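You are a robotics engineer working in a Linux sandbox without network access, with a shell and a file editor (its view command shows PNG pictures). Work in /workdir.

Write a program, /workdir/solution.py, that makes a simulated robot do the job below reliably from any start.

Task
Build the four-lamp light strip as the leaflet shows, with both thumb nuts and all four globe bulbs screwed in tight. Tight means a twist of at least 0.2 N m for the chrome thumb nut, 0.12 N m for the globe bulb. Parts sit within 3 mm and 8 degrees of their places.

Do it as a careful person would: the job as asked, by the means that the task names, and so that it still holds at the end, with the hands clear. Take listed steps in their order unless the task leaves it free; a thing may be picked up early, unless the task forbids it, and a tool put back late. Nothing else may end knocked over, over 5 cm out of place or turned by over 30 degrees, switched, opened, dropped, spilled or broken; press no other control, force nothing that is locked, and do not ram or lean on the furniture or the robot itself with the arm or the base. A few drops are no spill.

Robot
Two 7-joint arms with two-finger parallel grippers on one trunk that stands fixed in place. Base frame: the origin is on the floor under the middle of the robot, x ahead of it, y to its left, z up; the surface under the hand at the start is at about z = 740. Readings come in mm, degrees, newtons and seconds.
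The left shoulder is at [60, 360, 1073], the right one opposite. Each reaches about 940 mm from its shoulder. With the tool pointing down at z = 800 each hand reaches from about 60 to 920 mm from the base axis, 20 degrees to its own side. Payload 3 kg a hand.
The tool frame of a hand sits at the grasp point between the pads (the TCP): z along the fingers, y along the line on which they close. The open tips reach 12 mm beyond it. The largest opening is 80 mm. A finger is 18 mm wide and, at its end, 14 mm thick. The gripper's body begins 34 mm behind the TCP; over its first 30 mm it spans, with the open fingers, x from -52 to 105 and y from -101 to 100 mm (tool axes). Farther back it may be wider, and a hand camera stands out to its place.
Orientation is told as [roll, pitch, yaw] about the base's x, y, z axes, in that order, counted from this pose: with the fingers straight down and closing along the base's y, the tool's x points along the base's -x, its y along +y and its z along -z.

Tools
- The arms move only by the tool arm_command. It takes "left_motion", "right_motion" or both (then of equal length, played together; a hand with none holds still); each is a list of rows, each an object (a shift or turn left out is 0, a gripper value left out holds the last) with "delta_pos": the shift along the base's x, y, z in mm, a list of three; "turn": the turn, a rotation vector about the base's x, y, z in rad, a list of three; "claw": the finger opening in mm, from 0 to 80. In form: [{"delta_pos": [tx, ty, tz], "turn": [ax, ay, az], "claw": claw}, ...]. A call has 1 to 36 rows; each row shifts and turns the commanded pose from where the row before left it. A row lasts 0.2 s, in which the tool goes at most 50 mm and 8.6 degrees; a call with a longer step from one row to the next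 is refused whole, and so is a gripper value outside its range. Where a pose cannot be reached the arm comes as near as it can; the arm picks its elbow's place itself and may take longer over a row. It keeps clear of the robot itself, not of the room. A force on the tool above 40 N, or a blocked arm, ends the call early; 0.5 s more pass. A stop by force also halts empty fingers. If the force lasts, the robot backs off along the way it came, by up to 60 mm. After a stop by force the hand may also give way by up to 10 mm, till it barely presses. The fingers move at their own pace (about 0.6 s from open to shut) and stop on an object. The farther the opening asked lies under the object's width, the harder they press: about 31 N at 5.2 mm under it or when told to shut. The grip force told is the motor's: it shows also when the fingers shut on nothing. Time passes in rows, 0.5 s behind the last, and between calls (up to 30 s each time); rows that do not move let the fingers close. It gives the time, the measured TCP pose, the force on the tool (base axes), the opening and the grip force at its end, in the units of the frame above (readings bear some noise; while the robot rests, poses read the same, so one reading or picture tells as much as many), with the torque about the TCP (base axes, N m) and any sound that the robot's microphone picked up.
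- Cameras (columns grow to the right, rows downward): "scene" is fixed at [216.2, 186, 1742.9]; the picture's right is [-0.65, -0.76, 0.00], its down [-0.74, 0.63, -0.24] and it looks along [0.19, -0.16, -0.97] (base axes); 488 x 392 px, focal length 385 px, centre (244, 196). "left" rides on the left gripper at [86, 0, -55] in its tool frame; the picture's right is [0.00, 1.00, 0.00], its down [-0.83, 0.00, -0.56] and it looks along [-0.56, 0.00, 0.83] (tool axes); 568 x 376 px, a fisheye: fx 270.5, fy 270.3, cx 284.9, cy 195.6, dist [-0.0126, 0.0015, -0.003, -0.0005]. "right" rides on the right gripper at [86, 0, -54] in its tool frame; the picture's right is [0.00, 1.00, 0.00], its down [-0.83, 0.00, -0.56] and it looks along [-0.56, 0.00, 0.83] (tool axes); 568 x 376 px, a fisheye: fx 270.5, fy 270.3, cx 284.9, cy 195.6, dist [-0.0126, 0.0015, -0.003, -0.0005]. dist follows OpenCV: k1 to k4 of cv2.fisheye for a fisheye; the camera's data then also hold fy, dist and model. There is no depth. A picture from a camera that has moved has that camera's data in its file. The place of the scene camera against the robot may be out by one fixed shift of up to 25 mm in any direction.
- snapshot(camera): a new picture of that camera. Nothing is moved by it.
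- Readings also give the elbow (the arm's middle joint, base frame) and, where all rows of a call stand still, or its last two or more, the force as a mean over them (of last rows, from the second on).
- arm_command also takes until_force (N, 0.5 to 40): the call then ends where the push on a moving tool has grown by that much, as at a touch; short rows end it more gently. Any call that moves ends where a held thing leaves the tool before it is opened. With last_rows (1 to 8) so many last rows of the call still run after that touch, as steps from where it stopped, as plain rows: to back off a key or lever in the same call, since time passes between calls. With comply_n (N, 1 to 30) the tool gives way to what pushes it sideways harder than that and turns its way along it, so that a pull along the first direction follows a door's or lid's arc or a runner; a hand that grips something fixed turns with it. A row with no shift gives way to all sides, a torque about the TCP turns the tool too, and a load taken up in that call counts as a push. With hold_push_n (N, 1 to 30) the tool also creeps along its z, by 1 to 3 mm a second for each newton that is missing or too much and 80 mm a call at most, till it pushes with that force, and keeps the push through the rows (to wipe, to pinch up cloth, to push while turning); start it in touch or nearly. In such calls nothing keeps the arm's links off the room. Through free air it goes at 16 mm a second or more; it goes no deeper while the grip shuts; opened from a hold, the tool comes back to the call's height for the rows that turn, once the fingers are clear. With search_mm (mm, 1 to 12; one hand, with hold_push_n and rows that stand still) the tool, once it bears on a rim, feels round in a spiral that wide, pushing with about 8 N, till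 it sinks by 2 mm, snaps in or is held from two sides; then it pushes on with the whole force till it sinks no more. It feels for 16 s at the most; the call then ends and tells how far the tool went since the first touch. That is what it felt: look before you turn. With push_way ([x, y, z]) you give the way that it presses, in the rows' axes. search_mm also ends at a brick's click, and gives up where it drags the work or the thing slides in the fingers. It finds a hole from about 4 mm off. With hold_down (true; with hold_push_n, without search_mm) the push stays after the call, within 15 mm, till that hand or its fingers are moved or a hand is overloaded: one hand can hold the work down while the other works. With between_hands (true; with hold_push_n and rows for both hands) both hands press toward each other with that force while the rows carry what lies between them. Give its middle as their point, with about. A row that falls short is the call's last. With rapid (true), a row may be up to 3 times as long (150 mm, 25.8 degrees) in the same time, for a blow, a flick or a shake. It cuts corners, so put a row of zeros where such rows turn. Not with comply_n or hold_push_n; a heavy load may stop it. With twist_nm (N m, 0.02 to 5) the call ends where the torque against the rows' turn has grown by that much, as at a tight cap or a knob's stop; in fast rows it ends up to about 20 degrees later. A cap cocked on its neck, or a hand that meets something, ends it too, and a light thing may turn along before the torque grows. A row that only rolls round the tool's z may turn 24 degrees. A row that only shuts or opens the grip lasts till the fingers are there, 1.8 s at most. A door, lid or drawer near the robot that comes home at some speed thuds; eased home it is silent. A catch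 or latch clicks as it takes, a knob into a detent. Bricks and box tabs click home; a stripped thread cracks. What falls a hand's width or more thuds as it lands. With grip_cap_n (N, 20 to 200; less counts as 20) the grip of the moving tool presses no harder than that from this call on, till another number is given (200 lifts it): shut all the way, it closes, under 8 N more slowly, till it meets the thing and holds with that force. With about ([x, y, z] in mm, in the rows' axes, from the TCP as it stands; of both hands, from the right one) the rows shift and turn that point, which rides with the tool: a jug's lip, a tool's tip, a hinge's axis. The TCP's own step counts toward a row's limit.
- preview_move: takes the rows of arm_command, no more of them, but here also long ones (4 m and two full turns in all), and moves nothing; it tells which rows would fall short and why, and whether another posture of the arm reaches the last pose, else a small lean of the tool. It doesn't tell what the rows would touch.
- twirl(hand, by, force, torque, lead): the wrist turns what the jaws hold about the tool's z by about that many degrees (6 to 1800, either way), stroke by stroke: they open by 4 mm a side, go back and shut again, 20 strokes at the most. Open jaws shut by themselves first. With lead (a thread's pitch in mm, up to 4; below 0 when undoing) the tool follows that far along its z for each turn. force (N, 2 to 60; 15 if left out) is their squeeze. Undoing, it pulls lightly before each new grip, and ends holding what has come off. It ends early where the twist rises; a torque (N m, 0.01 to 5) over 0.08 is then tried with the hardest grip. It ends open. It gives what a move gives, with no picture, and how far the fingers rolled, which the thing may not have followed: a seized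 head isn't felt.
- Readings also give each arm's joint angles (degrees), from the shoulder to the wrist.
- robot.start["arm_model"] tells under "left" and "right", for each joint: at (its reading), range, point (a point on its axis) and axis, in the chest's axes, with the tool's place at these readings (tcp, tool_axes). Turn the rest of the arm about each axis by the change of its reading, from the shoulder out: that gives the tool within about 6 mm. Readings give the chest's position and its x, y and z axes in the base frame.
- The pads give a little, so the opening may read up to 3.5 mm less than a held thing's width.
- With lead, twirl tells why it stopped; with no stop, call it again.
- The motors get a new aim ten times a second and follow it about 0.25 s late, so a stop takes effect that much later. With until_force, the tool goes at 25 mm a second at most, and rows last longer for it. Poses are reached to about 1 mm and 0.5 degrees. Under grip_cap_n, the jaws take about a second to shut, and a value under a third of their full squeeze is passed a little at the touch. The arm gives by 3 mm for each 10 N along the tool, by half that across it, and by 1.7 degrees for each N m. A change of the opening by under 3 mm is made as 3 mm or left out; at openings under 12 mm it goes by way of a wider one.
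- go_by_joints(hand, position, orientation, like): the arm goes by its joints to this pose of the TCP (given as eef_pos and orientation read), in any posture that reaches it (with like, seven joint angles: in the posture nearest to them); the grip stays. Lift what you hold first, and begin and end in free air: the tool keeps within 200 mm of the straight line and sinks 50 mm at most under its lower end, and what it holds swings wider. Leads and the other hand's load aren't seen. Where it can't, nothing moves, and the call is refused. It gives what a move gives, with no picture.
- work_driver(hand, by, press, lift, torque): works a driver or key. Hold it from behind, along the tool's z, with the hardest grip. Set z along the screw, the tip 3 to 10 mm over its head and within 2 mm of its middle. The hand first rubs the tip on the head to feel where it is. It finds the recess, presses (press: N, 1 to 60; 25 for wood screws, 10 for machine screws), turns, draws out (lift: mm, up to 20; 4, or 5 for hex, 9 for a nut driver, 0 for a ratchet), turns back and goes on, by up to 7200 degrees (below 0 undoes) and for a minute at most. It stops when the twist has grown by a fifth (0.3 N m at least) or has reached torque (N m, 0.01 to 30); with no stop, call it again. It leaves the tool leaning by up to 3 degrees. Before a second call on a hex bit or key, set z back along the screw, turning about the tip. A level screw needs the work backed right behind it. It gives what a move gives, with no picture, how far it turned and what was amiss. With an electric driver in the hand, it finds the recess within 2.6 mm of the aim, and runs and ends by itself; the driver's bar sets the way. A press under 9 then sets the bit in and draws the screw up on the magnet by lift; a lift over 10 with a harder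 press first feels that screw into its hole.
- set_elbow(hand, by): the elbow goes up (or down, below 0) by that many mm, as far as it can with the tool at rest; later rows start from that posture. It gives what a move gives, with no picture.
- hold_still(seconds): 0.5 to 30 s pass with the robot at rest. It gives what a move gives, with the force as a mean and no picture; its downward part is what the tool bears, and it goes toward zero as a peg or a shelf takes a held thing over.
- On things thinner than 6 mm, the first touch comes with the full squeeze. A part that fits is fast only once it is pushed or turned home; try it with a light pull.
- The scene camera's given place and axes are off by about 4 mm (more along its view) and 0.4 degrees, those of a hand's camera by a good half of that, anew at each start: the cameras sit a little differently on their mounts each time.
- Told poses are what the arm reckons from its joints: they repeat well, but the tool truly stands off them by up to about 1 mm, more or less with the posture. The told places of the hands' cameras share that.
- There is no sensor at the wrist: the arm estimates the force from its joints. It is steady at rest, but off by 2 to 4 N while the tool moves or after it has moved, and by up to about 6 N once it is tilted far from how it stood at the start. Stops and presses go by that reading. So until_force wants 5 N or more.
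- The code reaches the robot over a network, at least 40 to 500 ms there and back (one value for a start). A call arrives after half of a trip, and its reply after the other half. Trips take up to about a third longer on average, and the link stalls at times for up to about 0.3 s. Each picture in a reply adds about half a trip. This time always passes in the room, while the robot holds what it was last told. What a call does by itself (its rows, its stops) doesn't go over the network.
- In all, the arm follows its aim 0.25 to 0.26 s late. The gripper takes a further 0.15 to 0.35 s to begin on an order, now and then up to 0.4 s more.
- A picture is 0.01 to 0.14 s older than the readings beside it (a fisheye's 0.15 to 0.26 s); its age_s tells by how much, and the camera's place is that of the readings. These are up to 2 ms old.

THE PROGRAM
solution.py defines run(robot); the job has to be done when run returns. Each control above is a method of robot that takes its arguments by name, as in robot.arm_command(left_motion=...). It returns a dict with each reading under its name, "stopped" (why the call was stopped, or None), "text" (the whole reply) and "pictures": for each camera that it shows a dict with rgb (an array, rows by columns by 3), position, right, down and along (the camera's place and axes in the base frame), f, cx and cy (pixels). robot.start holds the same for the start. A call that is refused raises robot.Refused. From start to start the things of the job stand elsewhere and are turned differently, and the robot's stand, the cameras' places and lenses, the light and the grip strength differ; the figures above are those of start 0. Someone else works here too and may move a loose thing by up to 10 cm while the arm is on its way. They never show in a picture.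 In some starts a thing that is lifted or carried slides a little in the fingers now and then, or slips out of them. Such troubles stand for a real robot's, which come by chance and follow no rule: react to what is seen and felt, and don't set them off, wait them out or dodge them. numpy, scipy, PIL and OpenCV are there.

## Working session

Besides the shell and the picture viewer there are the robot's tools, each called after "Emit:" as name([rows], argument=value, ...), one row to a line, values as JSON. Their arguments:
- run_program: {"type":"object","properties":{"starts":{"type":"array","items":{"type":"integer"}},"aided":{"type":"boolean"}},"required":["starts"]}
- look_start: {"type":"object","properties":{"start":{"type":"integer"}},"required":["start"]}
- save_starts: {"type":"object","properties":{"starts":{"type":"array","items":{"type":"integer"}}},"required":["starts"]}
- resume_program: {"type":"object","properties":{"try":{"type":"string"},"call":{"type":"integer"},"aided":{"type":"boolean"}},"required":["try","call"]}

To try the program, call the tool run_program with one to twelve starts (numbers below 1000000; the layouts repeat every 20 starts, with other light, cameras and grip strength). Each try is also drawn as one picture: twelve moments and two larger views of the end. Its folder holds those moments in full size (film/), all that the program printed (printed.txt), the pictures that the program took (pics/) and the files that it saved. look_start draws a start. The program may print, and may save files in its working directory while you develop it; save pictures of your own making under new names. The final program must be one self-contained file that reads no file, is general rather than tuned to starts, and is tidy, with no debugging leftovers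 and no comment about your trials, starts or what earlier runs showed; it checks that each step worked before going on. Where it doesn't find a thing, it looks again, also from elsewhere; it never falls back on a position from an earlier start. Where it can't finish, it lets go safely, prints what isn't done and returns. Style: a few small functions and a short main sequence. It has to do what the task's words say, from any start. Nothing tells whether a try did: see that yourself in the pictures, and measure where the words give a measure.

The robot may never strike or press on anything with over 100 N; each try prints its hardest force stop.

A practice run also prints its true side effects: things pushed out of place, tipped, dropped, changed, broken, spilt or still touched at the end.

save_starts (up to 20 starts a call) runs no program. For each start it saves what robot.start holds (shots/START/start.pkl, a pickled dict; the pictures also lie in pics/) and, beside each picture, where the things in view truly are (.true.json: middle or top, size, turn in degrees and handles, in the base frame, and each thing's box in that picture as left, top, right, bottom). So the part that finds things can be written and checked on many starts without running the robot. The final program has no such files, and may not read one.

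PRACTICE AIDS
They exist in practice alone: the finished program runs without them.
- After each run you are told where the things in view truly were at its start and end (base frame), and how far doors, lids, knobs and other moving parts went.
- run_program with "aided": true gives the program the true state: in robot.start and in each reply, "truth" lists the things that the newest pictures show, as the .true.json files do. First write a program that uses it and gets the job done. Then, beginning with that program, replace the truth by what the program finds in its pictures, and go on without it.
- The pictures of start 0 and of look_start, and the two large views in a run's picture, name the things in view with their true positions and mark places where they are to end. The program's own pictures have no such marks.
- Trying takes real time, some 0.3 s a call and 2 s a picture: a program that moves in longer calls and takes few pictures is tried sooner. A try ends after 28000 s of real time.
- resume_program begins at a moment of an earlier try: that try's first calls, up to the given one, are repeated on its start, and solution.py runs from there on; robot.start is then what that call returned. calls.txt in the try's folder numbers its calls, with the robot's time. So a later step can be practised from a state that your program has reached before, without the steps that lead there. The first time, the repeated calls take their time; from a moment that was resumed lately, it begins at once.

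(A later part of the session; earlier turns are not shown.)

Emit:
run_program(starts=[123,124,125,126,127,128,129,130,131,132,133,134])

```text
start 123: the program ran to its end; ended at 1233 s after 427 calls; force stops 0; side effects: none; picture: runs/056_start123/film.png
truly, at the start (base frame, mm): porcelain lampholder middle [333.0, 220.0, 775.0], turned -90.0 degrees; brass lamp sleeve middle [397.0, 222.0, 764.0], turned -90.0 degrees; porcelain lampholder middle [333.0, 155.0, 775.0], turned -90.0 degrees; brass lamp sleeve middle [397.0, 155.0, 764.0], turned -90.0 degrees; porcelain lampholder middle [333.0, -55.0, 775.0], turned -90.0 degrees; brass lamp sleeve middle [397.0, -55.0, 764.0], turned -90.0 degrees; porcelain lampholder middle [333.0, -120.0, 775.0], turned -90.0 degrees; brass lamp sleeve middle [397.0, -122.0, 764.0], turned -90.0 degrees; black spacer middle [333.0, 85.0, 762.0], turned -90.0 degrees; black spacer middle [333.0, 15.0, 762.0], turned -90.0 degrees; chrome lamp cover middle [573.0, 50.0, 762.0], turned -90.0 degrees; chrome thumb nut middle [397.0, 85.0, 761.0], turned -90.0 degrees; chrome thumb nut middle [397.0, 15.0, 761.0], turned -90.0 degrees; globe bulb middle [335.0, 295.0, 789.0], turned -90.0 degrees; globe bulb middle [419.0, 295.0, 789.0], turned -90.0 degrees; globe bulb middle [335.0, -195.0, 789.0], turned -90.0 degrees
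truly, at the end (base frame, mm): porcelain lampholder middle [484.0, 207.0, 779.0], turned 179.0 degrees; brass lamp sleeve middle [484.0, 207.0, 791.0], turned -38.0 degrees; porcelain lampholder middle [484.0, 103.0, 779.0], turned -91.0 degrees; brass lamp sleeve middle [483.0, 102.0, 791.0], turned -76.0 degrees; porcelain lampholder middle [483.0, -2.0, 779.0], turned -92.0 degrees; brass lamp sleeve middle [483.0, -3.0, 791.0], turned -98.0 degrees; porcelain lampholder middle [483.0, -108.0, 779.0], turned 0.0 degrees; brass lamp sleeve middle [483.0, -108.0, 791.0], turned -9.0 degrees; chrome lamp cover middle [484.0, 49.0, 768.0], turned -90.0 degrees; chrome thumb nut middle [484.0, 155.0, 788.0], turned -78.0 degrees; chrome thumb nut middle [483.0, -55.0, 788.0], turned -133.0 degrees; globe bulb middle [484.0, 207.0, 820.0], turned -91.0 degrees; globe bulb middle [484.0, 103.0, 820.0], turned -90.0 degrees; globe bulb middle [483.0, -108.0, 820.0], turned -90.0 degrees; globe bulb middle [483.0, -2.0, 820.0], turned -92.0 degrees; lamp parts board middle [454.0, 50.0, 755.0], turned -90.0 degrees

start 124: the program ran to its end; ended at 1348 s after 426 calls; force stops 0; side effects: none; picture: runs/056_start124/film.png
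truly, at the start (base frame, mm): porcelain lampholder middle [333.0, 220.0, 775.0], turned -90.0 degrees; brass lamp sleeve middle [397.0, 222.0, 764.0], turned -90.0 degrees; porcelain lampholder middle [333.0, 155.0, 775.0], turned -90.0 degrees; brass lamp sleeve middle [397.0, 155.0, 764.0], turned -90.0 degrees; porcelain lampholder middle [333.0, -55.0, 775.0], turned -90.0 degrees; brass lamp sleeve middle [397.0, -55.0, 764.0], turned -90.0 degrees; porcelain lampholder middle [333.0, -120.0, 775.0], turned -90.0 degrees; brass lamp sleeve middle [397.0, -122.0, 764.0], turned -90.0 degrees; black spacer middle [333.0, 85.0, 762.0], turned -90.0 degrees; black spacer middle [333.0, 15.0, 762.0], turned -90.0 degrees; chrome lamp cover middle [573.0, 50.0, 762.0], turned -90.0 degrees; chrome thumb nut middle [397.0, 85.0, 761.0], turned -90.0 degrees; chrome thumb nut middle [397.0, 15.0, 761.0], turned -90.0 degrees; globe bulb middle [335.0, 295.0, 789.0], turned -90.0 degrees; globe bulb middle [419.0, 295.0, 789.0], turned -90.0 degrees; globe bulb middle [335.0, -195.0, 789.0], turned -90.0 degrees
truly, at the end (base frame, mm): porcelain lampholder middle [485.0, 208.0, 779.0], turned 179.0 degrees; brass lamp sleeve middle [486.0, 208.0, 791.0], turned -61.0 degrees; porcelain lampholder middle [485.0, 103.0, 779.0], turned -91.0 degrees; brass lamp sleeve middle [485.0, 102.0, 791.0], turned -90.0 degrees; porcelain lampholder middle [484.0, -2.0, 779.0], turned -91.0 degrees; brass lamp sleeve middle [484.0, -2.0, 791.0], turned -74.0 degrees; porcelain lampholder middle [484.0, -107.0, 779.0], turned -2.0 degrees; brass lamp sleeve middle [484.0, -107.0, 791.0], turned -2.0 degrees; chrome lamp cover middle [485.0, 51.0, 768.0], turned -91.0 degrees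; chrome thumb nut middle [485.0, 155.0, 788.0], turned -89.0 degrees; chrome thumb nut middle [484.0, -55.0, 788.0], turned -147.0 degrees; globe bulb middle [485.0, 208.0, 820.0], turned -91.0 degrees; globe bulb middle [485.0, 103.0, 820.0], turned -92.0 degrees; globe bulb middle [484.0, -107.0, 820.0], turned -91.0 degrees; globe bulb middle [484.0, -2.0, 820.0], turned -92.0 degrees; lamp parts board middle [455.0, 50.0, 755.0], turned -90.0 degrees

start 125: the program ran to its end; ended at 1409 s after 458 calls; force stops 0; side effects: none; picture: runs/056_start125/film.png
truly, at the start (base frame, mm): porcelain lampholder middle [333.0, 220.0, 775.0], turned -90.0 degrees; brass lamp sleeve middle [397.0, 222.0, 764.0], turned -90.0 degrees; porcelain lampholder middle [333.0, 155.0, 775.0], turned -90.0 degrees; brass lamp sleeve middle [397.0, 155.0, 764.0], turned -90.0 degrees; porcelain lampholder middle [333.0, -55.0, 775.0], turned -90.0 degrees; brass lamp sleeve middle [397.0, -55.0, 764.0], turned -90.0 degrees; porcelain lampholder middle [333.0, -120.0, 775.0], turned -90.0 degrees; brass lamp sleeve middle [397.0, -122.0, 764.0], turned -90.0 degrees; black spacer middle [333.0, 85.0, 762.0], turned -90.0 degrees; black spacer middle [333.0, 15.0, 762.0], turned -90.0 degrees; chrome lamp cover middle [573.0, 50.0, 762.0], turned -90.0 degrees; chrome thumb nut middle [397.0, 85.0, 761.0], turned -90.0 degrees; chrome thumb nut middle [397.0, 15.0, 761.0], turned -90.0 degrees; globe bulb middle [335.0, 295.0, 789.0], turned -90.0 degrees; globe bulb middle [419.0, 295.0, 789.0], turned -90.0 degrees; globe bulb middle [335.0, -195.0, 789.0], turned -90.0 degrees
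truly, at the end (base frame, mm): porcelain lampholder middle [485.0, 208.0, 779.0], turned 179.0 degrees; brass lamp sleeve middle [486.0, 207.0, 791.0], turned -53.0 degrees; porcelain lampholder middle [485.0, 102.0, 779.0], turned -91.0 degrees; brass lamp sleeve middle [484.0, 102.0, 791.0], turned -84.0 degrees; porcelain lampholder middle [484.0, -3.0, 779.0], turned -91.0 degrees; brass lamp sleeve middle [484.0, -3.0, 791.0], turned -81.0 degrees; porcelain lampholder middle [484.0, -108.0, 779.0], turned 0.0 degrees; brass lamp sleeve middle [484.0, -108.0, 791.0], turned 67.0 degrees; chrome lamp cover middle [485.0, 49.0, 768.0], turned -91.0 degrees; chrome thumb nut middle [485.0, 155.0, 788.0], turned -81.0 degrees; chrome thumb nut middle [484.0, -55.0, 788.0], turned -126.0 degrees; globe bulb middle [485.0, 208.0, 820.0], turned -89.0 degrees; globe bulb middle [485.0, 102.0, 820.0], turned -92.0 degrees; globe bulb middle [484.0, -108.0, 820.0], turned -90.0 degrees; globe bulb middle [484.0, -3.0, 820.0], turned -92.0 degrees; lamp parts board middle [455.0, 50.0, 755.0], turned -90.0 degrees

start 126: the program ran to its end; ended at 1255 s after 423 calls; force stops 0; side effects: none; picture: runs/056_start126/film.png
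truly, at the start (base frame, mm): porcelain lampholder middle [333.0, 220.0, 775.0], turned -90.0 degrees; brass lamp sleeve middle [397.0, 222.0, 764.0], turned -90.0 degrees; porcelain lampholder middle [333.0, 155.0, 775.0], turned -90.0 degrees; brass lamp sleeve middle [397.0, 155.0, 764.0], turned -90.0 degrees; porcelain lampholder middle [333.0, -55.0, 775.0], turned -90.0 degrees; brass lamp sleeve middle [397.0, -55.0, 764.0], turned -90.0 degrees; porcelain lampholder middle [333.0, -120.0, 775.0], turned -90.0 degrees; brass lamp sleeve middle [397.0, -122.0, 764.0], turned -90.0 degrees; black spacer middle [333.0, 85.0, 762.0], turned -90.0 degrees; black spacer middle [333.0, 15.0, 762.0], turned -90.0 degrees; chrome lamp cover middle [573.0, 50.0, 762.0], turned -90.0 degrees; chrome thumb nut middle [397.0, 85.0, 761.0], turned -90.0 degrees; chrome thumb nut middle [397.0, 15.0, 761.0], turned -90.0 degrees; globe bulb middle [335.0, 295.0, 789.0], turned -90.0 degrees; globe bulb middle [419.0, 295.0, 789.0], turned -90.0 degrees; globe bulb middle [335.0, -195.0, 789.0], turned -90.0 degrees
truly, at the end (base frame, mm): porcelain lampholder middle [485.0, 208.0, 779.0], turned 177.0 degrees; brass lamp sleeve middle [485.0, 207.0, 791.0], turned -44.0 degrees; porcelain lampholder middle [484.0, 103.0, 779.0], turned -91.0 degrees; brass lamp sleeve middle [485.0, 103.0, 791.0], turned -75.0 degrees; porcelain lampholder middle [484.0, -2.0, 779.0], turned -91.0 degrees; brass lamp sleeve middle [484.0, -2.0, 791.0], turned -89.0 degrees; porcelain lampholder middle [484.0, -107.0, 779.0], turned -1.0 degrees; brass lamp sleeve middle [483.0, -107.0, 791.0], turned 19.0 degrees; chrome lamp cover middle [485.0, 51.0, 768.0], turned -90.0 degrees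; chrome thumb nut middle [485.0, 155.0, 788.0], turned -82.0 degrees; chrome thumb nut middle [484.0, -55.0, 788.0], turned -134.0 degrees; globe bulb middle [485.0, 208.0, 820.0], turned -93.0 degrees; globe bulb middle [484.0, 103.0, 820.0], turned -92.0 degrees; globe bulb middle [484.0, -107.0, 820.0], turned -91.0 degrees; globe bulb middle [484.0, -2.0, 820.0], turned -93.0 degrees; lamp back pan middle [484.0, 50.0, 772.0], turned -90.0 degrees

start 127: the program ran to its end; ended at 1296 s after 468 calls; force stops 0; side effects: none; picture: runs/056_start127/film.png
truly, at the start (base frame, mm): porcelain lampholder middle [333.0, 220.0, 775.0], turned -90.0 degrees; brass lamp sleeve middle [397.0, 222.0, 764.0], turned -90.0 degrees; porcelain lampholder middle [333.0, 155.0, 775.0], turned -90.0 degrees; brass lamp sleeve middle [397.0, 155.0, 764.0], turned -90.0 degrees; porcelain lampholder middle [333.0, -55.0, 775.0], turned -90.0 degrees; brass lamp sleeve middle [397.0, -55.0, 764.0], turned -90.0 degrees; porcelain lampholder middle [333.0, -120.0, 775.0], turned -90.0 degrees; brass lamp sleeve middle [397.0, -122.0, 764.0], turned -90.0 degrees; black spacer middle [333.0, 85.0, 762.0], turned -90.0 degrees; black spacer middle [333.0, 15.0, 762.0], turned -90.0 degrees; chrome lamp cover middle [573.0, 50.0, 762.0], turned -90.0 degrees; chrome thumb nut middle [397.0, 85.0, 761.0], turned -90.0 degrees; chrome thumb nut middle [397.0, 15.0, 761.0], turned -90.0 degrees; globe bulb middle [335.0, 295.0, 789.0], turned -90.0 degrees; globe bulb middle [419.0, 295.0, 789.0], turned -90.0 degrees; globe bulb middle [335.0, -195.0, 789.0], turned -90.0 degrees
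truly, at the end (base frame, mm): porcelain lampholder middle [485.0, 208.0, 779.0], turned 179.0 degrees; brass lamp sleeve middle [485.0, 207.0, 791.0], turned -68.0 degrees; porcelain lampholder middle [484.0, 102.0, 779.0], turned -91.0 degrees; brass lamp sleeve middle [484.0, 102.0, 791.0], turned -91.0 degrees; porcelain lampholder middle [484.0, -2.0, 779.0], turned -91.0 degrees; brass lamp sleeve middle [484.0, -3.0, 791.0], turned -90.0 degrees; porcelain lampholder middle [484.0, -107.0, 779.0], turned -1.0 degrees; brass lamp sleeve middle [483.0, -108.0, 791.0], turned -2.0 degrees; chrome lamp cover middle [484.0, 49.0, 768.0], turned -91.0 degrees; chrome thumb nut middle [484.0, 155.0, 788.0], turned -81.0 degrees; chrome thumb nut middle [484.0, -55.0, 788.0], turned -127.0 degrees; globe bulb middle [485.0, 208.0, 820.0], turned -91.0 degrees; globe bulb middle [484.0, 102.0, 820.0], turned -91.0 degrees; globe bulb middle [484.0, -107.0, 820.0], turned -91.0 degrees; globe bulb middle [484.0, -2.0, 820.0], turned -91.0 degrees; lamp parts board middle [454.0, 50.0, 755.0], turned -90.0 degrees

start 128: the program ran to its end; ended at 1347 s after 407 calls; force stops 0; side effects: none; picture: runs/056_start128/film.png
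truly, at the start (base frame, mm): porcelain lampholder middle [333.0, 220.0, 775.0], turned -90.0 degrees; brass lamp sleeve middle [397.0, 222.0, 764.0], turned -90.0 degrees; porcelain lampholder middle [333.0, 155.0, 775.0], turned -90.0 degrees; brass lamp sleeve middle [397.0, 155.0, 764.0], turned -90.0 degrees; porcelain lampholder middle [333.0, -55.0, 775.0], turned -90.0 degrees; brass lamp sleeve middle [397.0, -55.0, 764.0], turned -90.0 degrees; porcelain lampholder middle [333.0, -120.0, 775.0], turned -90.0 degrees; brass lamp sleeve middle [397.0, -122.0, 764.0], turned -90.0 degrees; black spacer middle [333.0, 85.0, 762.0], turned -90.0 degrees; black spacer middle [333.0, 15.0, 762.0], turned -90.0 degrees; chrome lamp cover middle [573.0, 50.0, 762.0], turned -90.0 degrees; chrome thumb nut middle [397.0, 85.0, 761.0], turned -90.0 degrees; chrome thumb nut middle [397.0, 15.0, 761.0], turned -90.0 degrees; globe bulb middle [335.0, 295.0, 789.0], turned -90.0 degrees; globe bulb middle [419.0, 295.0, 789.0], turned -90.0 degrees; globe bulb middle [335.0, -195.0, 789.0], turned -90.0 degrees
truly, at the end (base frame, mm): porcelain lampholder middle [485.0, 208.0, 779.0], turned 179.0 degrees; brass lamp sleeve middle [485.0, 207.0, 791.0], turned -61.0 degrees; porcelain lampholder middle [484.0, 103.0, 779.0], turned -92.0 degrees; brass lamp sleeve middle [484.0, 102.0, 791.0], turned -75.0 degrees; porcelain lampholder middle [484.0, -2.0, 779.0], turned -91.0 degrees; brass lamp sleeve middle [484.0, -2.0, 791.0], turned -89.0 degrees; porcelain lampholder middle [484.0, -107.0, 779.0], turned -1.0 degrees; brass lamp sleeve middle [484.0, -108.0, 791.0], turned -1.0 degrees; chrome lamp cover middle [485.0, 51.0, 768.0], turned -90.0 degrees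; chrome thumb nut middle [484.0, 155.0, 788.0], turned -87.0 degrees; chrome thumb nut middle [484.0, -55.0, 788.0], turned -133.0 degrees; globe bulb middle [485.0, 208.0, 820.0], turned -92.0 degrees; globe bulb middle [484.0, 103.0, 820.0], turned -92.0 degrees; globe bulb middle [484.0, -107.0, 820.0], turned -91.0 degrees; globe bulb middle [484.0, -2.0, 820.0], turned -92.0 degrees; lamp parts board middle [454.0, 50.0, 755.0], turned -90.0 degrees

start 129: the program ran to its end; ended at 1454 s after 431 calls; force stops 0; side effects: none; picture: runs/056_start129/film.png
truly, at the start (base frame, mm): porcelain lampholder middle [333.0, 220.0, 775.0], turned -90.0 degrees; brass lamp sleeve middle [397.0, 222.0, 764.0], turned -90.0 degrees; porcelain lampholder middle [333.0, 155.0, 775.0], turned -90.0 degrees; brass lamp sleeve middle [397.0, 155.0, 764.0], turned -90.0 degrees; porcelain lampholder middle [333.0, -55.0, 775.0], turned -90.0 degrees; brass lamp sleeve middle [397.0, -55.0, 764.0], turned -90.0 degrees; porcelain lampholder middle [333.0, -120.0, 775.0], turned -90.0 degrees; brass lamp sleeve middle [397.0, -122.0, 764.0], turned -90.0 degrees; black spacer middle [333.0, 85.0, 762.0], turned -90.0 degrees; black spacer middle [333.0, 15.0, 762.0], turned -90.0 degrees; chrome lamp cover middle [573.0, 50.0, 762.0], turned -90.0 degrees; chrome thumb nut middle [397.0, 85.0, 761.0], turned -90.0 degrees; chrome thumb nut middle [397.0, 15.0, 761.0], turned -90.0 degrees; globe bulb middle [335.0, 295.0, 789.0], turned -90.0 degrees; globe bulb middle [419.0, 295.0, 789.0], turned -90.0 degrees; globe bulb middle [335.0, -195.0, 789.0], turned -90.0 degrees
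truly, at the end (base frame, mm): porcelain lampholder middle [485.0, 208.0, 779.0], turned 179.0 degrees; brass lamp sleeve middle [485.0, 208.0, 791.0], turned -76.0 degrees; porcelain lampholder middle [485.0, 102.0, 779.0], turned -92.0 degrees; brass lamp sleeve middle [485.0, 102.0, 791.0], turned -82.0 degrees; porcelain lampholder middle [484.0, -3.0, 779.0], turned -90.0 degrees; brass lamp sleeve middle [484.0, -2.0, 791.0], turned -84.0 degrees; porcelain lampholder middle [484.0, -108.0, 779.0], turned 0.0 degrees; brass lamp sleeve middle [484.0, -108.0, 791.0], turned -10.0 degrees; chrome lamp cover middle [485.0, 50.0, 768.0], turned -91.0 degrees; chrome thumb nut middle [485.0, 155.0, 788.0], turned -87.0 degrees; chrome thumb nut middle [485.0, -55.0, 788.0], turned -128.0 degrees; globe bulb middle [485.0, 208.0, 820.0], turned -91.0 degrees; globe bulb middle [485.0, 102.0, 820.0], turned -92.0 degrees; globe bulb middle [484.0, -108.0, 820.0], turned -90.0 degrees; globe bulb middle [484.0, -3.0, 820.0], turned -91.0 degrees; lamp parts board middle [455.0, 50.0, 755.0], turned -90.0 degrees

start 130: the program ran to its end; ended at 1337 s after 450 calls; force stops 0; side effects: none; picture: runs/056_start130/film.png
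truly, at the start (base frame, mm): porcelain lampholder middle [333.0, 220.0, 775.0], turned -90.0 degrees; brass lamp sleeve middle [397.0, 222.0, 764.0], turned -90.0 degrees; porcelain lampholder middle [333.0, 155.0, 775.0], turned -90.0 degrees; brass lamp sleeve middle [397.0, 155.0, 764.0], turned -90.0 degrees; porcelain lampholder middle [333.0, -55.0, 775.0], turned -90.0 degrees; brass lamp sleeve middle [397.0, -55.0, 764.0], turned -90.0 degrees; porcelain lampholder middle [333.0, -120.0, 775.0], turned -90.0 degrees; brass lamp sleeve middle [397.0, -122.0, 764.0], turned -90.0 degrees; black spacer middle [333.0, 85.0, 762.0], turned -90.0 degrees; black spacer middle [333.0, 15.0, 762.0], turned -90.0 degrees; chrome lamp cover middle [573.0, 50.0, 762.0], turned -90.0 degrees; chrome thumb nut middle [397.0, 85.0, 761.0], turned -90.0 degrees; chrome thumb nut middle [397.0, 15.0, 761.0], turned -90.0 degrees; globe bulb middle [335.0, 295.0, 789.0], turned -90.0 degrees; globe bulb middle [419.0, 295.0, 789.0], turned -90.0 degrees; globe bulb middle [335.0, -195.0, 789.0], turned -90.0 degrees
truly, at the end (base frame, mm): porcelain lampholder middle [485.0, 208.0, 779.0], turned 179.0 degrees; brass lamp sleeve middle [485.0, 207.0, 791.0], turned -61.0 degrees; porcelain lampholder middle [485.0, 103.0, 779.0], turned -92.0 degrees; brass lamp sleeve middle [484.0, 102.0, 791.0], turned -94.0 degrees; porcelain lampholder middle [484.0, -2.0, 779.0], turned -90.0 degrees; brass lamp sleeve middle [484.0, -2.0, 791.0], turned -150.0 degrees; porcelain lampholder middle [484.0, -107.0, 779.0], turned 0.0 degrees; brass lamp sleeve middle [484.0, -107.0, 791.0], turned 52.0 degrees; chrome lamp cover middle [485.0, 50.0, 768.0], turned -90.0 degrees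; chrome thumb nut middle [485.0, 155.0, 788.0], turned -83.0 degrees; chrome thumb nut middle [484.0, -55.0, 788.0], turned -130.0 degrees; globe bulb middle [485.0, 208.0, 820.0], turned -90.0 degrees; globe bulb middle [485.0, 103.0, 820.0], turned -94.0 degrees; globe bulb middle [484.0, -107.0, 820.0], turned -90.0 degrees; globe bulb middle [484.0, -2.0, 820.0], turned -90.0 degrees; lamp parts board middle [455.0, 50.0, 755.0], turned -90.0 degrees

start 131: the program ran to its end; ended at 1293 s after 405 calls; force stops 0; side effects: none; picture: runs/056_start131/film.png
truly, at the start (base frame, mm): porcelain lampholder middle [333.0, 220.0, 775.0], turned -90.0 degrees; brass lamp sleeve middle [397.0, 222.0, 764.0], turned -90.0 degrees; porcelain lampholder middle [333.0, 155.0, 775.0], turned -90.0 degrees; brass lamp sleeve middle [397.0, 155.0, 764.0], turned -90.0 degrees; porcelain lampholder middle [333.0, -55.0, 775.0], turned -90.0 degrees; brass lamp sleeve middle [397.0, -55.0, 764.0], turned -90.0 degrees; porcelain lampholder middle [333.0, -120.0, 775.0], turned -90.0 degrees; brass lamp sleeve middle [397.0, -122.0, 764.0], turned -90.0 degrees; black spacer middle [333.0, 85.0, 762.0], turned -90.0 degrees; black spacer middle [333.0, 15.0, 762.0], turned -90.0 degrees; chrome lamp cover middle [573.0, 50.0, 762.0], turned -90.0 degrees; chrome thumb nut middle [397.0, 85.0, 761.0], turned -90.0 degrees; chrome thumb nut middle [397.0, 15.0, 761.0], turned -90.0 degrees; globe bulb middle [335.0, 295.0, 789.0], turned -90.0 degrees; globe bulb middle [419.0, 295.0, 789.0], turned -90.0 degrees; globe bulb middle [335.0, -195.0, 789.0], turned -90.0 degrees
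truly, at the end (base frame, mm): porcelain lampholder middle [485.0, 207.0, 779.0], turned 179.0 degrees; brass lamp sleeve middle [486.0, 207.0, 791.0], turned -62.0 degrees; porcelain lampholder middle [485.0, 102.0, 779.0], turned -91.0 degrees; brass lamp sleeve middle [485.0, 102.0, 791.0], turned -89.0 degrees; porcelain lampholder middle [485.0, -3.0, 779.0], turned -92.0 degrees; brass lamp sleeve middle [485.0, -3.0, 791.0], turned -75.0 degrees; porcelain lampholder middle [484.0, -108.0, 779.0], turned 0.0 degrees; brass lamp sleeve middle [484.0, -108.0, 791.0], turned -2.0 degrees; chrome lamp cover middle [485.0, 49.0, 768.0], turned -91.0 degrees; chrome thumb nut middle [485.0, 154.0, 788.0], turned -90.0 degrees; chrome thumb nut middle [484.0, -56.0, 788.0], turned -141.0 degrees; globe bulb middle [485.0, 207.0, 820.0], turned -91.0 degrees; globe bulb middle [485.0, 102.0, 820.0], turned -91.0 degrees; globe bulb middle [484.0, -108.0, 820.0], turned -91.0 degrees; globe bulb middle [485.0, -3.0, 820.0], turned -93.0 degrees; lamp parts board middle [455.0, 50.0, 755.0], turned -90.0 degrees

start 132: the program ran to its end; ended at 1392 s after 417 calls; force stops 0; side effects: none; picture: runs/056_start132/film.png
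truly, at the start (base frame, mm): porcelain lampholder middle [333.0, 220.0, 775.0], turned -90.0 degrees; brass lamp sleeve middle [397.0, 222.0, 764.0], turned -90.0 degrees; porcelain lampholder middle [333.0, 155.0, 775.0], turned -90.0 degrees; brass lamp sleeve middle [397.0, 155.0, 764.0], turned -90.0 degrees; porcelain lampholder middle [333.0, -55.0, 775.0], turned -90.0 degrees; brass lamp sleeve middle [397.0, -55.0, 764.0], turned -90.0 degrees; porcelain lampholder middle [333.0, -120.0, 775.0], turned -90.0 degrees; brass lamp sleeve middle [397.0, -122.0, 764.0], turned -90.0 degrees; black spacer middle [333.0, 85.0, 762.0], turned -90.0 degrees; black spacer middle [333.0, 15.0, 762.0], turned -90.0 degrees; chrome lamp cover middle [573.0, 50.0, 762.0], turned -90.0 degrees; chrome thumb nut middle [397.0, 85.0, 761.0], turned -90.0 degrees; chrome thumb nut middle [397.0, 15.0, 761.0], turned -90.0 degrees; globe bulb middle [335.0, 295.0, 789.0], turned -90.0 degrees; globe bulb middle [419.0, 295.0, 789.0], turned -90.0 degrees; globe bulb middle [335.0, -195.0, 789.0], turned -90.0 degrees
truly, at the end (base frame, mm): porcelain lampholder middle [484.0, 207.0, 779.0], turned 180.0 degrees; brass lamp sleeve middle [485.0, 207.0, 791.0], turned -69.0 degrees; porcelain lampholder middle [484.0, 102.0, 779.0], turned -91.0 degrees; brass lamp sleeve middle [484.0, 102.0, 791.0], turned -84.0 degrees; porcelain lampholder middle [484.0, -3.0, 779.0], turned -91.0 degrees; brass lamp sleeve middle [484.0, -3.0, 791.0], turned -67.0 degrees; porcelain lampholder middle [484.0, -108.0, 779.0], turned 0.0 degrees; brass lamp sleeve middle [484.0, -108.0, 791.0], turned -10.0 degrees; chrome lamp cover middle [484.0, 50.0, 768.0], turned -90.0 degrees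; chrome thumb nut middle [484.0, 155.0, 788.0], turned -82.0 degrees; chrome thumb nut middle [484.0, -55.0, 788.0], turned -127.0 degrees; globe bulb middle [484.0, 207.0, 820.0], turned -90.0 degrees; globe bulb middle [484.0, 102.0, 820.0], turned -91.0 degrees; globe bulb middle [484.0, -108.0, 820.0], turned -90.0 degrees; globe bulb middle [484.0, -3.0, 820.0], turned -92.0 degrees; lamp parts board middle [455.0, 50.0, 755.0], turned -90.0 degrees

start 133: the program ran to its end; ended at 1442 s after 478 calls; force stops 0; side effects: none; picture: runs/056_start133/film.png
truly, at the start (base frame, mm): porcelain lampholder middle [333.0, 220.0, 775.0], turned -90.0 degrees; brass lamp sleeve middle [397.0, 222.0, 764.0], turned -90.0 degrees; porcelain lampholder middle [333.0, 155.0, 775.0], turned -90.0 degrees; brass lamp sleeve middle [397.0, 155.0, 764.0], turned -90.0 degrees; porcelain lampholder middle [333.0, -55.0, 775.0], turned -90.0 degrees; brass lamp sleeve middle [397.0, -55.0, 764.0], turned -90.0 degrees; porcelain lampholder middle [333.0, -120.0, 775.0], turned -90.0 degrees; brass lamp sleeve middle [397.0, -122.0, 764.0], turned -90.0 degrees; black spacer middle [333.0, 85.0, 762.0], turned -90.0 degrees; black spacer middle [333.0, 15.0, 762.0], turned -90.0 degrees; chrome lamp cover middle [573.0, 50.0, 762.0], turned -90.0 degrees; chrome thumb nut middle [397.0, 85.0, 761.0], turned -90.0 degrees; chrome thumb nut middle [397.0, 15.0, 761.0], turned -90.0 degrees; globe bulb middle [335.0, 295.0, 789.0], turned -90.0 degrees; globe bulb middle [419.0, 295.0, 789.0], turned -90.0 degrees; globe bulb middle [335.0, -195.0, 789.0], turned -90.0 degrees
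truly, at the end (base frame, mm): porcelain lampholder middle [484.0, 207.0, 779.0], turned 178.0 degrees; brass lamp sleeve middle [485.0, 207.0, 791.0], turned -47.0 degrees; porcelain lampholder middle [484.0, 102.0, 779.0], turned -92.0 degrees; brass lamp sleeve middle [484.0, 102.0, 791.0], turned -75.0 degrees; porcelain lampholder middle [484.0, -3.0, 779.0], turned -92.0 degrees; brass lamp sleeve middle [484.0, -3.0, 791.0], turned -68.0 degrees; porcelain lampholder middle [484.0, -108.0, 779.0], turned 0.0 degrees; brass lamp sleeve middle [484.0, -108.0, 791.0], turned -5.0 degrees; chrome lamp cover middle [484.0, 49.0, 768.0], turned -91.0 degrees; chrome thumb nut middle [484.0, 155.0, 788.0], turned -83.0 degrees; chrome thumb nut middle [484.0, -55.0, 788.0], turned -125.0 degrees; globe bulb middle [484.0, 207.0, 820.0], turned -92.0 degrees; globe bulb middle [484.0, 102.0, 820.0], turned -92.0 degrees; globe bulb middle [484.0, -108.0, 820.0], turned -91.0 degrees; globe bulb middle [484.0, -3.0, 820.0], turned -94.0 degrees; lamp parts board middle [454.0, 50.0, 755.0], turned -90.0 degrees

start 134: the program ran to its end; ended at 1334 s after 422 calls; force stops 0; side effects: none; picture: runs/056_start134/film.png
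truly, at the start (base frame, mm): porcelain lampholder middle [333.0, 220.0, 775.0], turned -90.0 degrees; brass lamp sleeve middle [397.0, 222.0, 764.0], turned -90.0 degrees; porcelain lampholder middle [333.0, 155.0, 775.0], turned -90.0 degrees; brass lamp sleeve middle [397.0, 155.0, 764.0], turned -90.0 degrees; porcelain lampholder middle [333.0, -55.0, 775.0], turned -90.0 degrees; brass lamp sleeve middle [397.0, -55.0, 764.0], turned -90.0 degrees; porcelain lampholder middle [333.0, -120.0, 775.0], turned -90.0 degrees; brass lamp sleeve middle [397.0, -122.0, 764.0], turned -90.0 degrees; black spacer middle [333.0, 85.0, 762.0], turned -90.0 degrees; black spacer middle [333.0, 15.0, 762.0], turned -90.0 degrees; chrome lamp cover middle [573.0, 50.0, 762.0], turned -90.0 degrees; chrome thumb nut middle [397.0, 85.0, 761.0], turned -90.0 degrees; chrome thumb nut middle [397.0, 15.0, 761.0], turned -90.0 degrees; globe bulb middle [335.0, 295.0, 789.0], turned -90.0 degrees; globe bulb middle [419.0, 295.0, 789.0], turned -90.0 degrees; globe bulb middle [335.0, -195.0, 789.0], turned -90.0 degrees
truly, at the end (base frame, mm): porcelain lampholder middle [485.0, 208.0, 779.0], turned 179.0 degrees; brass lamp sleeve middle [485.0, 207.0, 791.0], turned -46.0 degrees; porcelain lampholder middle [485.0, 103.0, 779.0], turned -91.0 degrees; brass lamp sleeve middle [485.0, 102.0, 791.0], turned -76.0 degrees; porcelain lampholder middle [484.0, -2.0, 779.0], turned -92.0 degrees; brass lamp sleeve middle [484.0, -2.0, 791.0], turned -89.0 degrees; porcelain lampholder middle [484.0, -107.0, 779.0], turned -1.0 degrees; brass lamp sleeve middle [484.0, -107.0, 791.0], turned -1.0 degrees; chrome lamp cover middle [484.0, 50.0, 768.0], turned -90.0 degrees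; chrome thumb nut middle [485.0, 155.0, 788.0], turned -75.0 degrees; chrome thumb nut middle [484.0, -55.0, 788.0], turned -133.0 degrees; globe bulb middle [485.0, 208.0, 820.0], turned -91.0 degrees; globe bulb middle [485.0, 103.0, 820.0], turned -91.0 degrees; globe bulb middle [484.0, -107.0, 820.0], turned -92.0 degrees; globe bulb middle [484.0, -2.0, 820.0], turned -92.0 degrees; lamp parts board middle [454.0, 50.0, 755.0], turned -90.0 degrees
```

```bash
cd /workdir; for s in $(seq 123 134); do d=runs/056_start$s; echo "$s printed: [$(cat $d/printed.txt | head -3)] pics: $(ls $d/pics/*.png 2>/dev/null | wc -l)"; done; ls runs/056_start123; head -30 runs/056_start123/calls.txt | cut -c1-220; ls runs/056_start123/film; ls dev
```

```text
123 printed: [] pics: 83
124 printed: [] pics: 86
125 printed: [] pics: 91
126 printed: [] pics: 86
127 printed: [] pics: 93
128 printed: [] pics: 81
129 printed: [] pics: 86
130 printed: [] pics: 90
131 printed: [] pics: 81
132 printed: [] pics: 83
133 printed: [] pics: 96
134 printed: [] pics: 86
calls.txt
film
film.png
pics
printed.txt
solution.py
1 3.8 s arm_command
2 3.8 s preview_move
3 4.6 s arm_command
4 7.3 s arm_command
5 7.4 s snapshot
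6 7.5 s preview_move
7 9.2 s arm_command
8 11.8 s arm_command
9 11.8 s snapshot
10 11.9 s preview_move
11 14.7 s arm_command
12 14.7 s snapshot
13 44.8 s preview_move
14 46.2 s arm_command
15 48.3 s arm_command
16 48.4 s snapshot
17 48.5 s preview_move
18 50.3 s arm_command
19 51.6 s arm_command
20 51.7 s snapshot
21 51.8 s preview_move
22 53.6 s arm_command
23 53.7 s snapshot
24 53.8 s preview_move
25 57.6 s arm_command
26 57.7 s snapshot
27 57.8 s preview_move
28 58.6 s arm_command
29 62.4 s arm_command
30 62.4 s snapshot
00_0s.png
01_50s.png
02_79s.png
03_102s.png
04_132s.png
05_166s.png
06_222s.png
07_277s.png
08_460s.png
09_678s.png
10_893s.png
11_1233s.png
ab.py
aim.py
base.py
base2.py
c_drop.py
c_drop2.py
c_drop3.py
c_drop4.py
c_drop5.py
cam.py
cases.pkl
cases.py
cmp.py
e1.py
e2.py
e3.py
e4.py
e5.py
e6.py
e7.py
e8.py
e9.py
e_cover.py
e_drop.py
e_drop2.py
e_drop3.py
e_drop5.py
e_first.py
e_grip.py
e_hand.py
e_nut.py
e_open.py
e_pos.py
e_raise.py
e_reach.py
e_restore.py
e_tq.py
e_tq2.py
e_unw.py
ed.py
first3.py
held.pkl
lib.py
mont.py
nutcases.py
quiet.py
reg.py
replay.py
show.py
t1.py
t10.py
t11.py
t12.py
t13.py
t14.py
t15.py
t16.py
t17.py
t18.py
t19.py
t2.py
t20.py
t21.py
t22.py
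t23.py
t24.py
t25.py
t26.py
t27.py
t28.py
t29.py
t3.py
t30.py
t31.py
t32.py
t33.py
t34.py
t35.py
t36.py
t37.py
t38.py
t39.py
t4.py
t40.py
t41.py
t42.py
t43.py
t44.py
t45.py
t46.py
t47.py
t48.py
t49.py
t5.py
t50.py
t51.py
t6.py
t7.py
t8.py
t9.py
v0.py
var_b.py
var_dbg.py
var_margin.py
var_none.py
var_old.py
var_show.py
```

View /workdir/runs/056_start133/film.png

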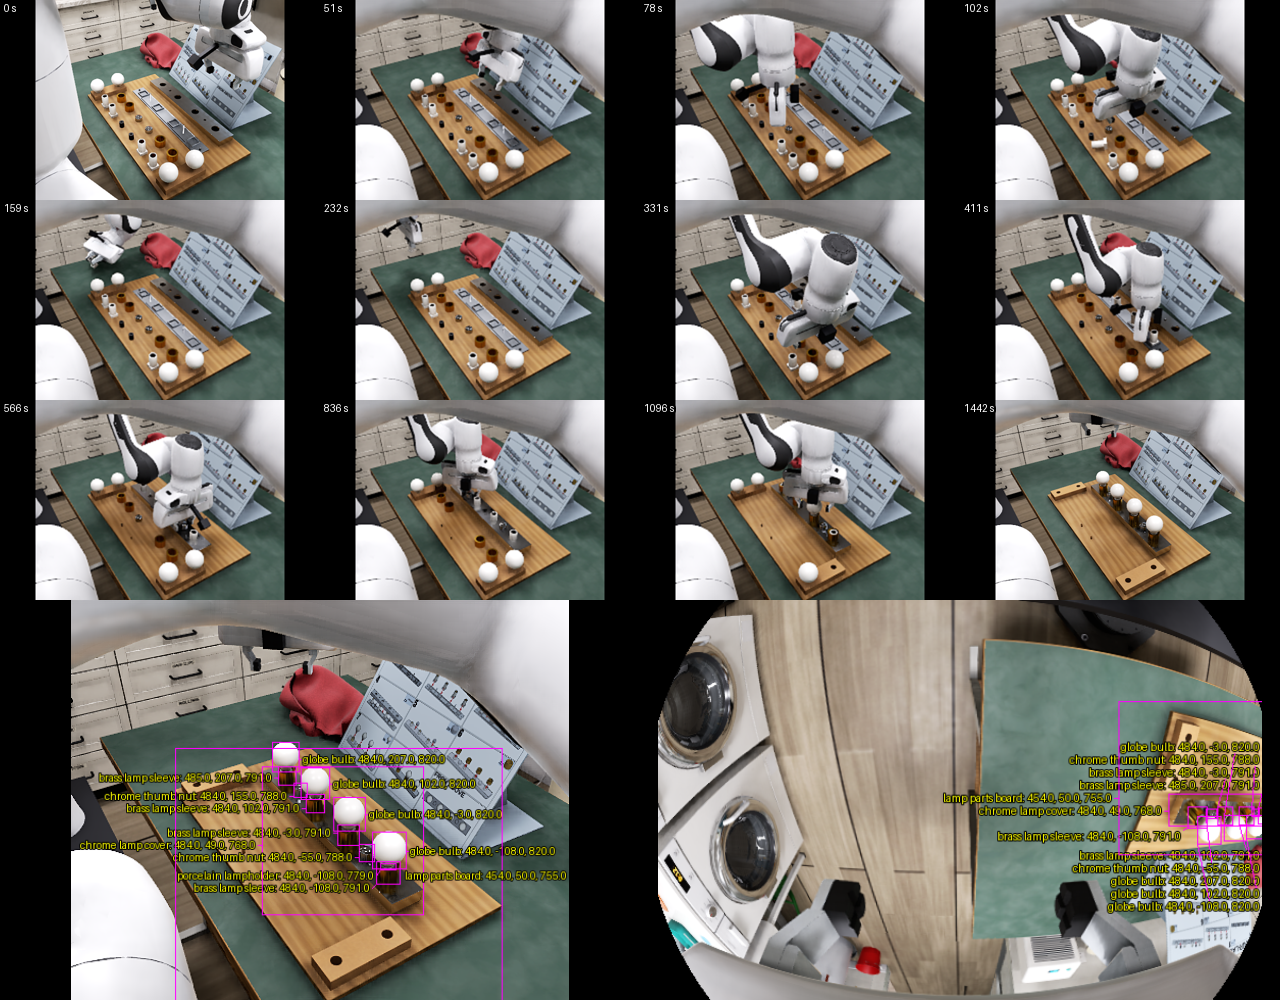

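```bash
cd /workdir; ls runs/056_start123/pics | head -12; cat runs/056_start123/pics/$(ls runs/056_start123/pics | grep json | sed -n 8p) | head -c 900; echo; cat dev/mont.py; python3 - <<'E'
import re
for s in range(123,135):
    L=[l.split() for l in open(f'/workdir/runs/056_start{s}/calls.txt')]
    kinds=[l[3] for l in L]; t=[float(l[1]) for l in L]
    n=0; out=[]
    for i,k in enumerate(kinds):
        if k=='snapshot':
            n+=1
            if i+1<len(t) and t[i+1]-t[i]>9 and n>8: out.append((n,int(t[i]),int(t[i+1]-t[i])))
    print(s,n,'twirls',kinds.count('twirl'),'joints',kinds.count('go_by_joints'),out)
E
```

```text
000_left.json
000_left.png
000_right.json
000_right.png
000_scene.json
000_scene.png
006_left.json
006_left.png
010_left.json
010_left.png
014_left.json
014_left.png
{"position": [303.4, 49.6, 914.1], "right": [0.0038, 1.0, 0.0034], "down": [0.655, -0.005, 0.7556], "along": [0.7556, -0.0007, -0.655], "f": 270.5, "cx": 284.9, "cy": 195.6, "fy": 270.3, "dist": [-0.0126, 0.0015, -0.003, -0.0005], "model": "fisheye", "age_s": 0.199}
import sys,cv2,pickle,numpy as np,glob
def mont(files,out,cols=2,scale=1.5,rot=True):
    ims=[]
    for f in files:
        if f.endswith('pkl'): im=pickle.load(open(f,'rb'))['rgb'][:,:,::-1]
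        else: im=cv2.imread(f)
        if rot: im=im[::-1,::-1]
        im=cv2.resize(np.ascontiguousarray(im),None,fx=scale,fy=scale,interpolation=cv2.INTER_CUBIC)
        cv2.putText(im,f.split('/')[-1],(5,15),0,0.5,(0,255,255),1)
        ims.append(im)
    h=max(i.shape[0] for i in ims); w=max(i.shape[1] for i in ims)
    ims=[cv2.copyMakeBorder(i,0,h-i.shape[0],0,w-i.shape[1],0) for i in ims]
    while len(ims)%cols: ims.append(np.zeros_like(ims[0]))
    cv2.imwrite(out,np.vstack([np.hstack(ims[i:i+cols]) for i in range(0,len(ims),cols)]))
if __name__=='__main__':
    mont(sys.argv[4:],sys.argv[1],int(sys.argv[2]),float(sys.argv[3]))
123 80 twirls 8 joints 0 []
124 83 twirls 8 joints 0 [(41, 325, 16)]
125 88 twirls 8 joints 0 []
126 83 twirls 8 joints 0 [(40, 282, 18)]
127 90 twirls 8 joints 1 []
128 78 twirls 8 joints 0 []
129 83 twirls 9 joints 1 [(37, 318, 30)]
130 87 twirls 8 joints 0 []
131 78 twirls 8 joints 0 []
132 80 twirls 8 joints 1 []
133 93 twirls 8 joints 1 [(13, 101, 30), (18, 176, 31), (31, 300, 30)]
134 83 twirls 8 joints 0 [(13, 97, 30)]
```

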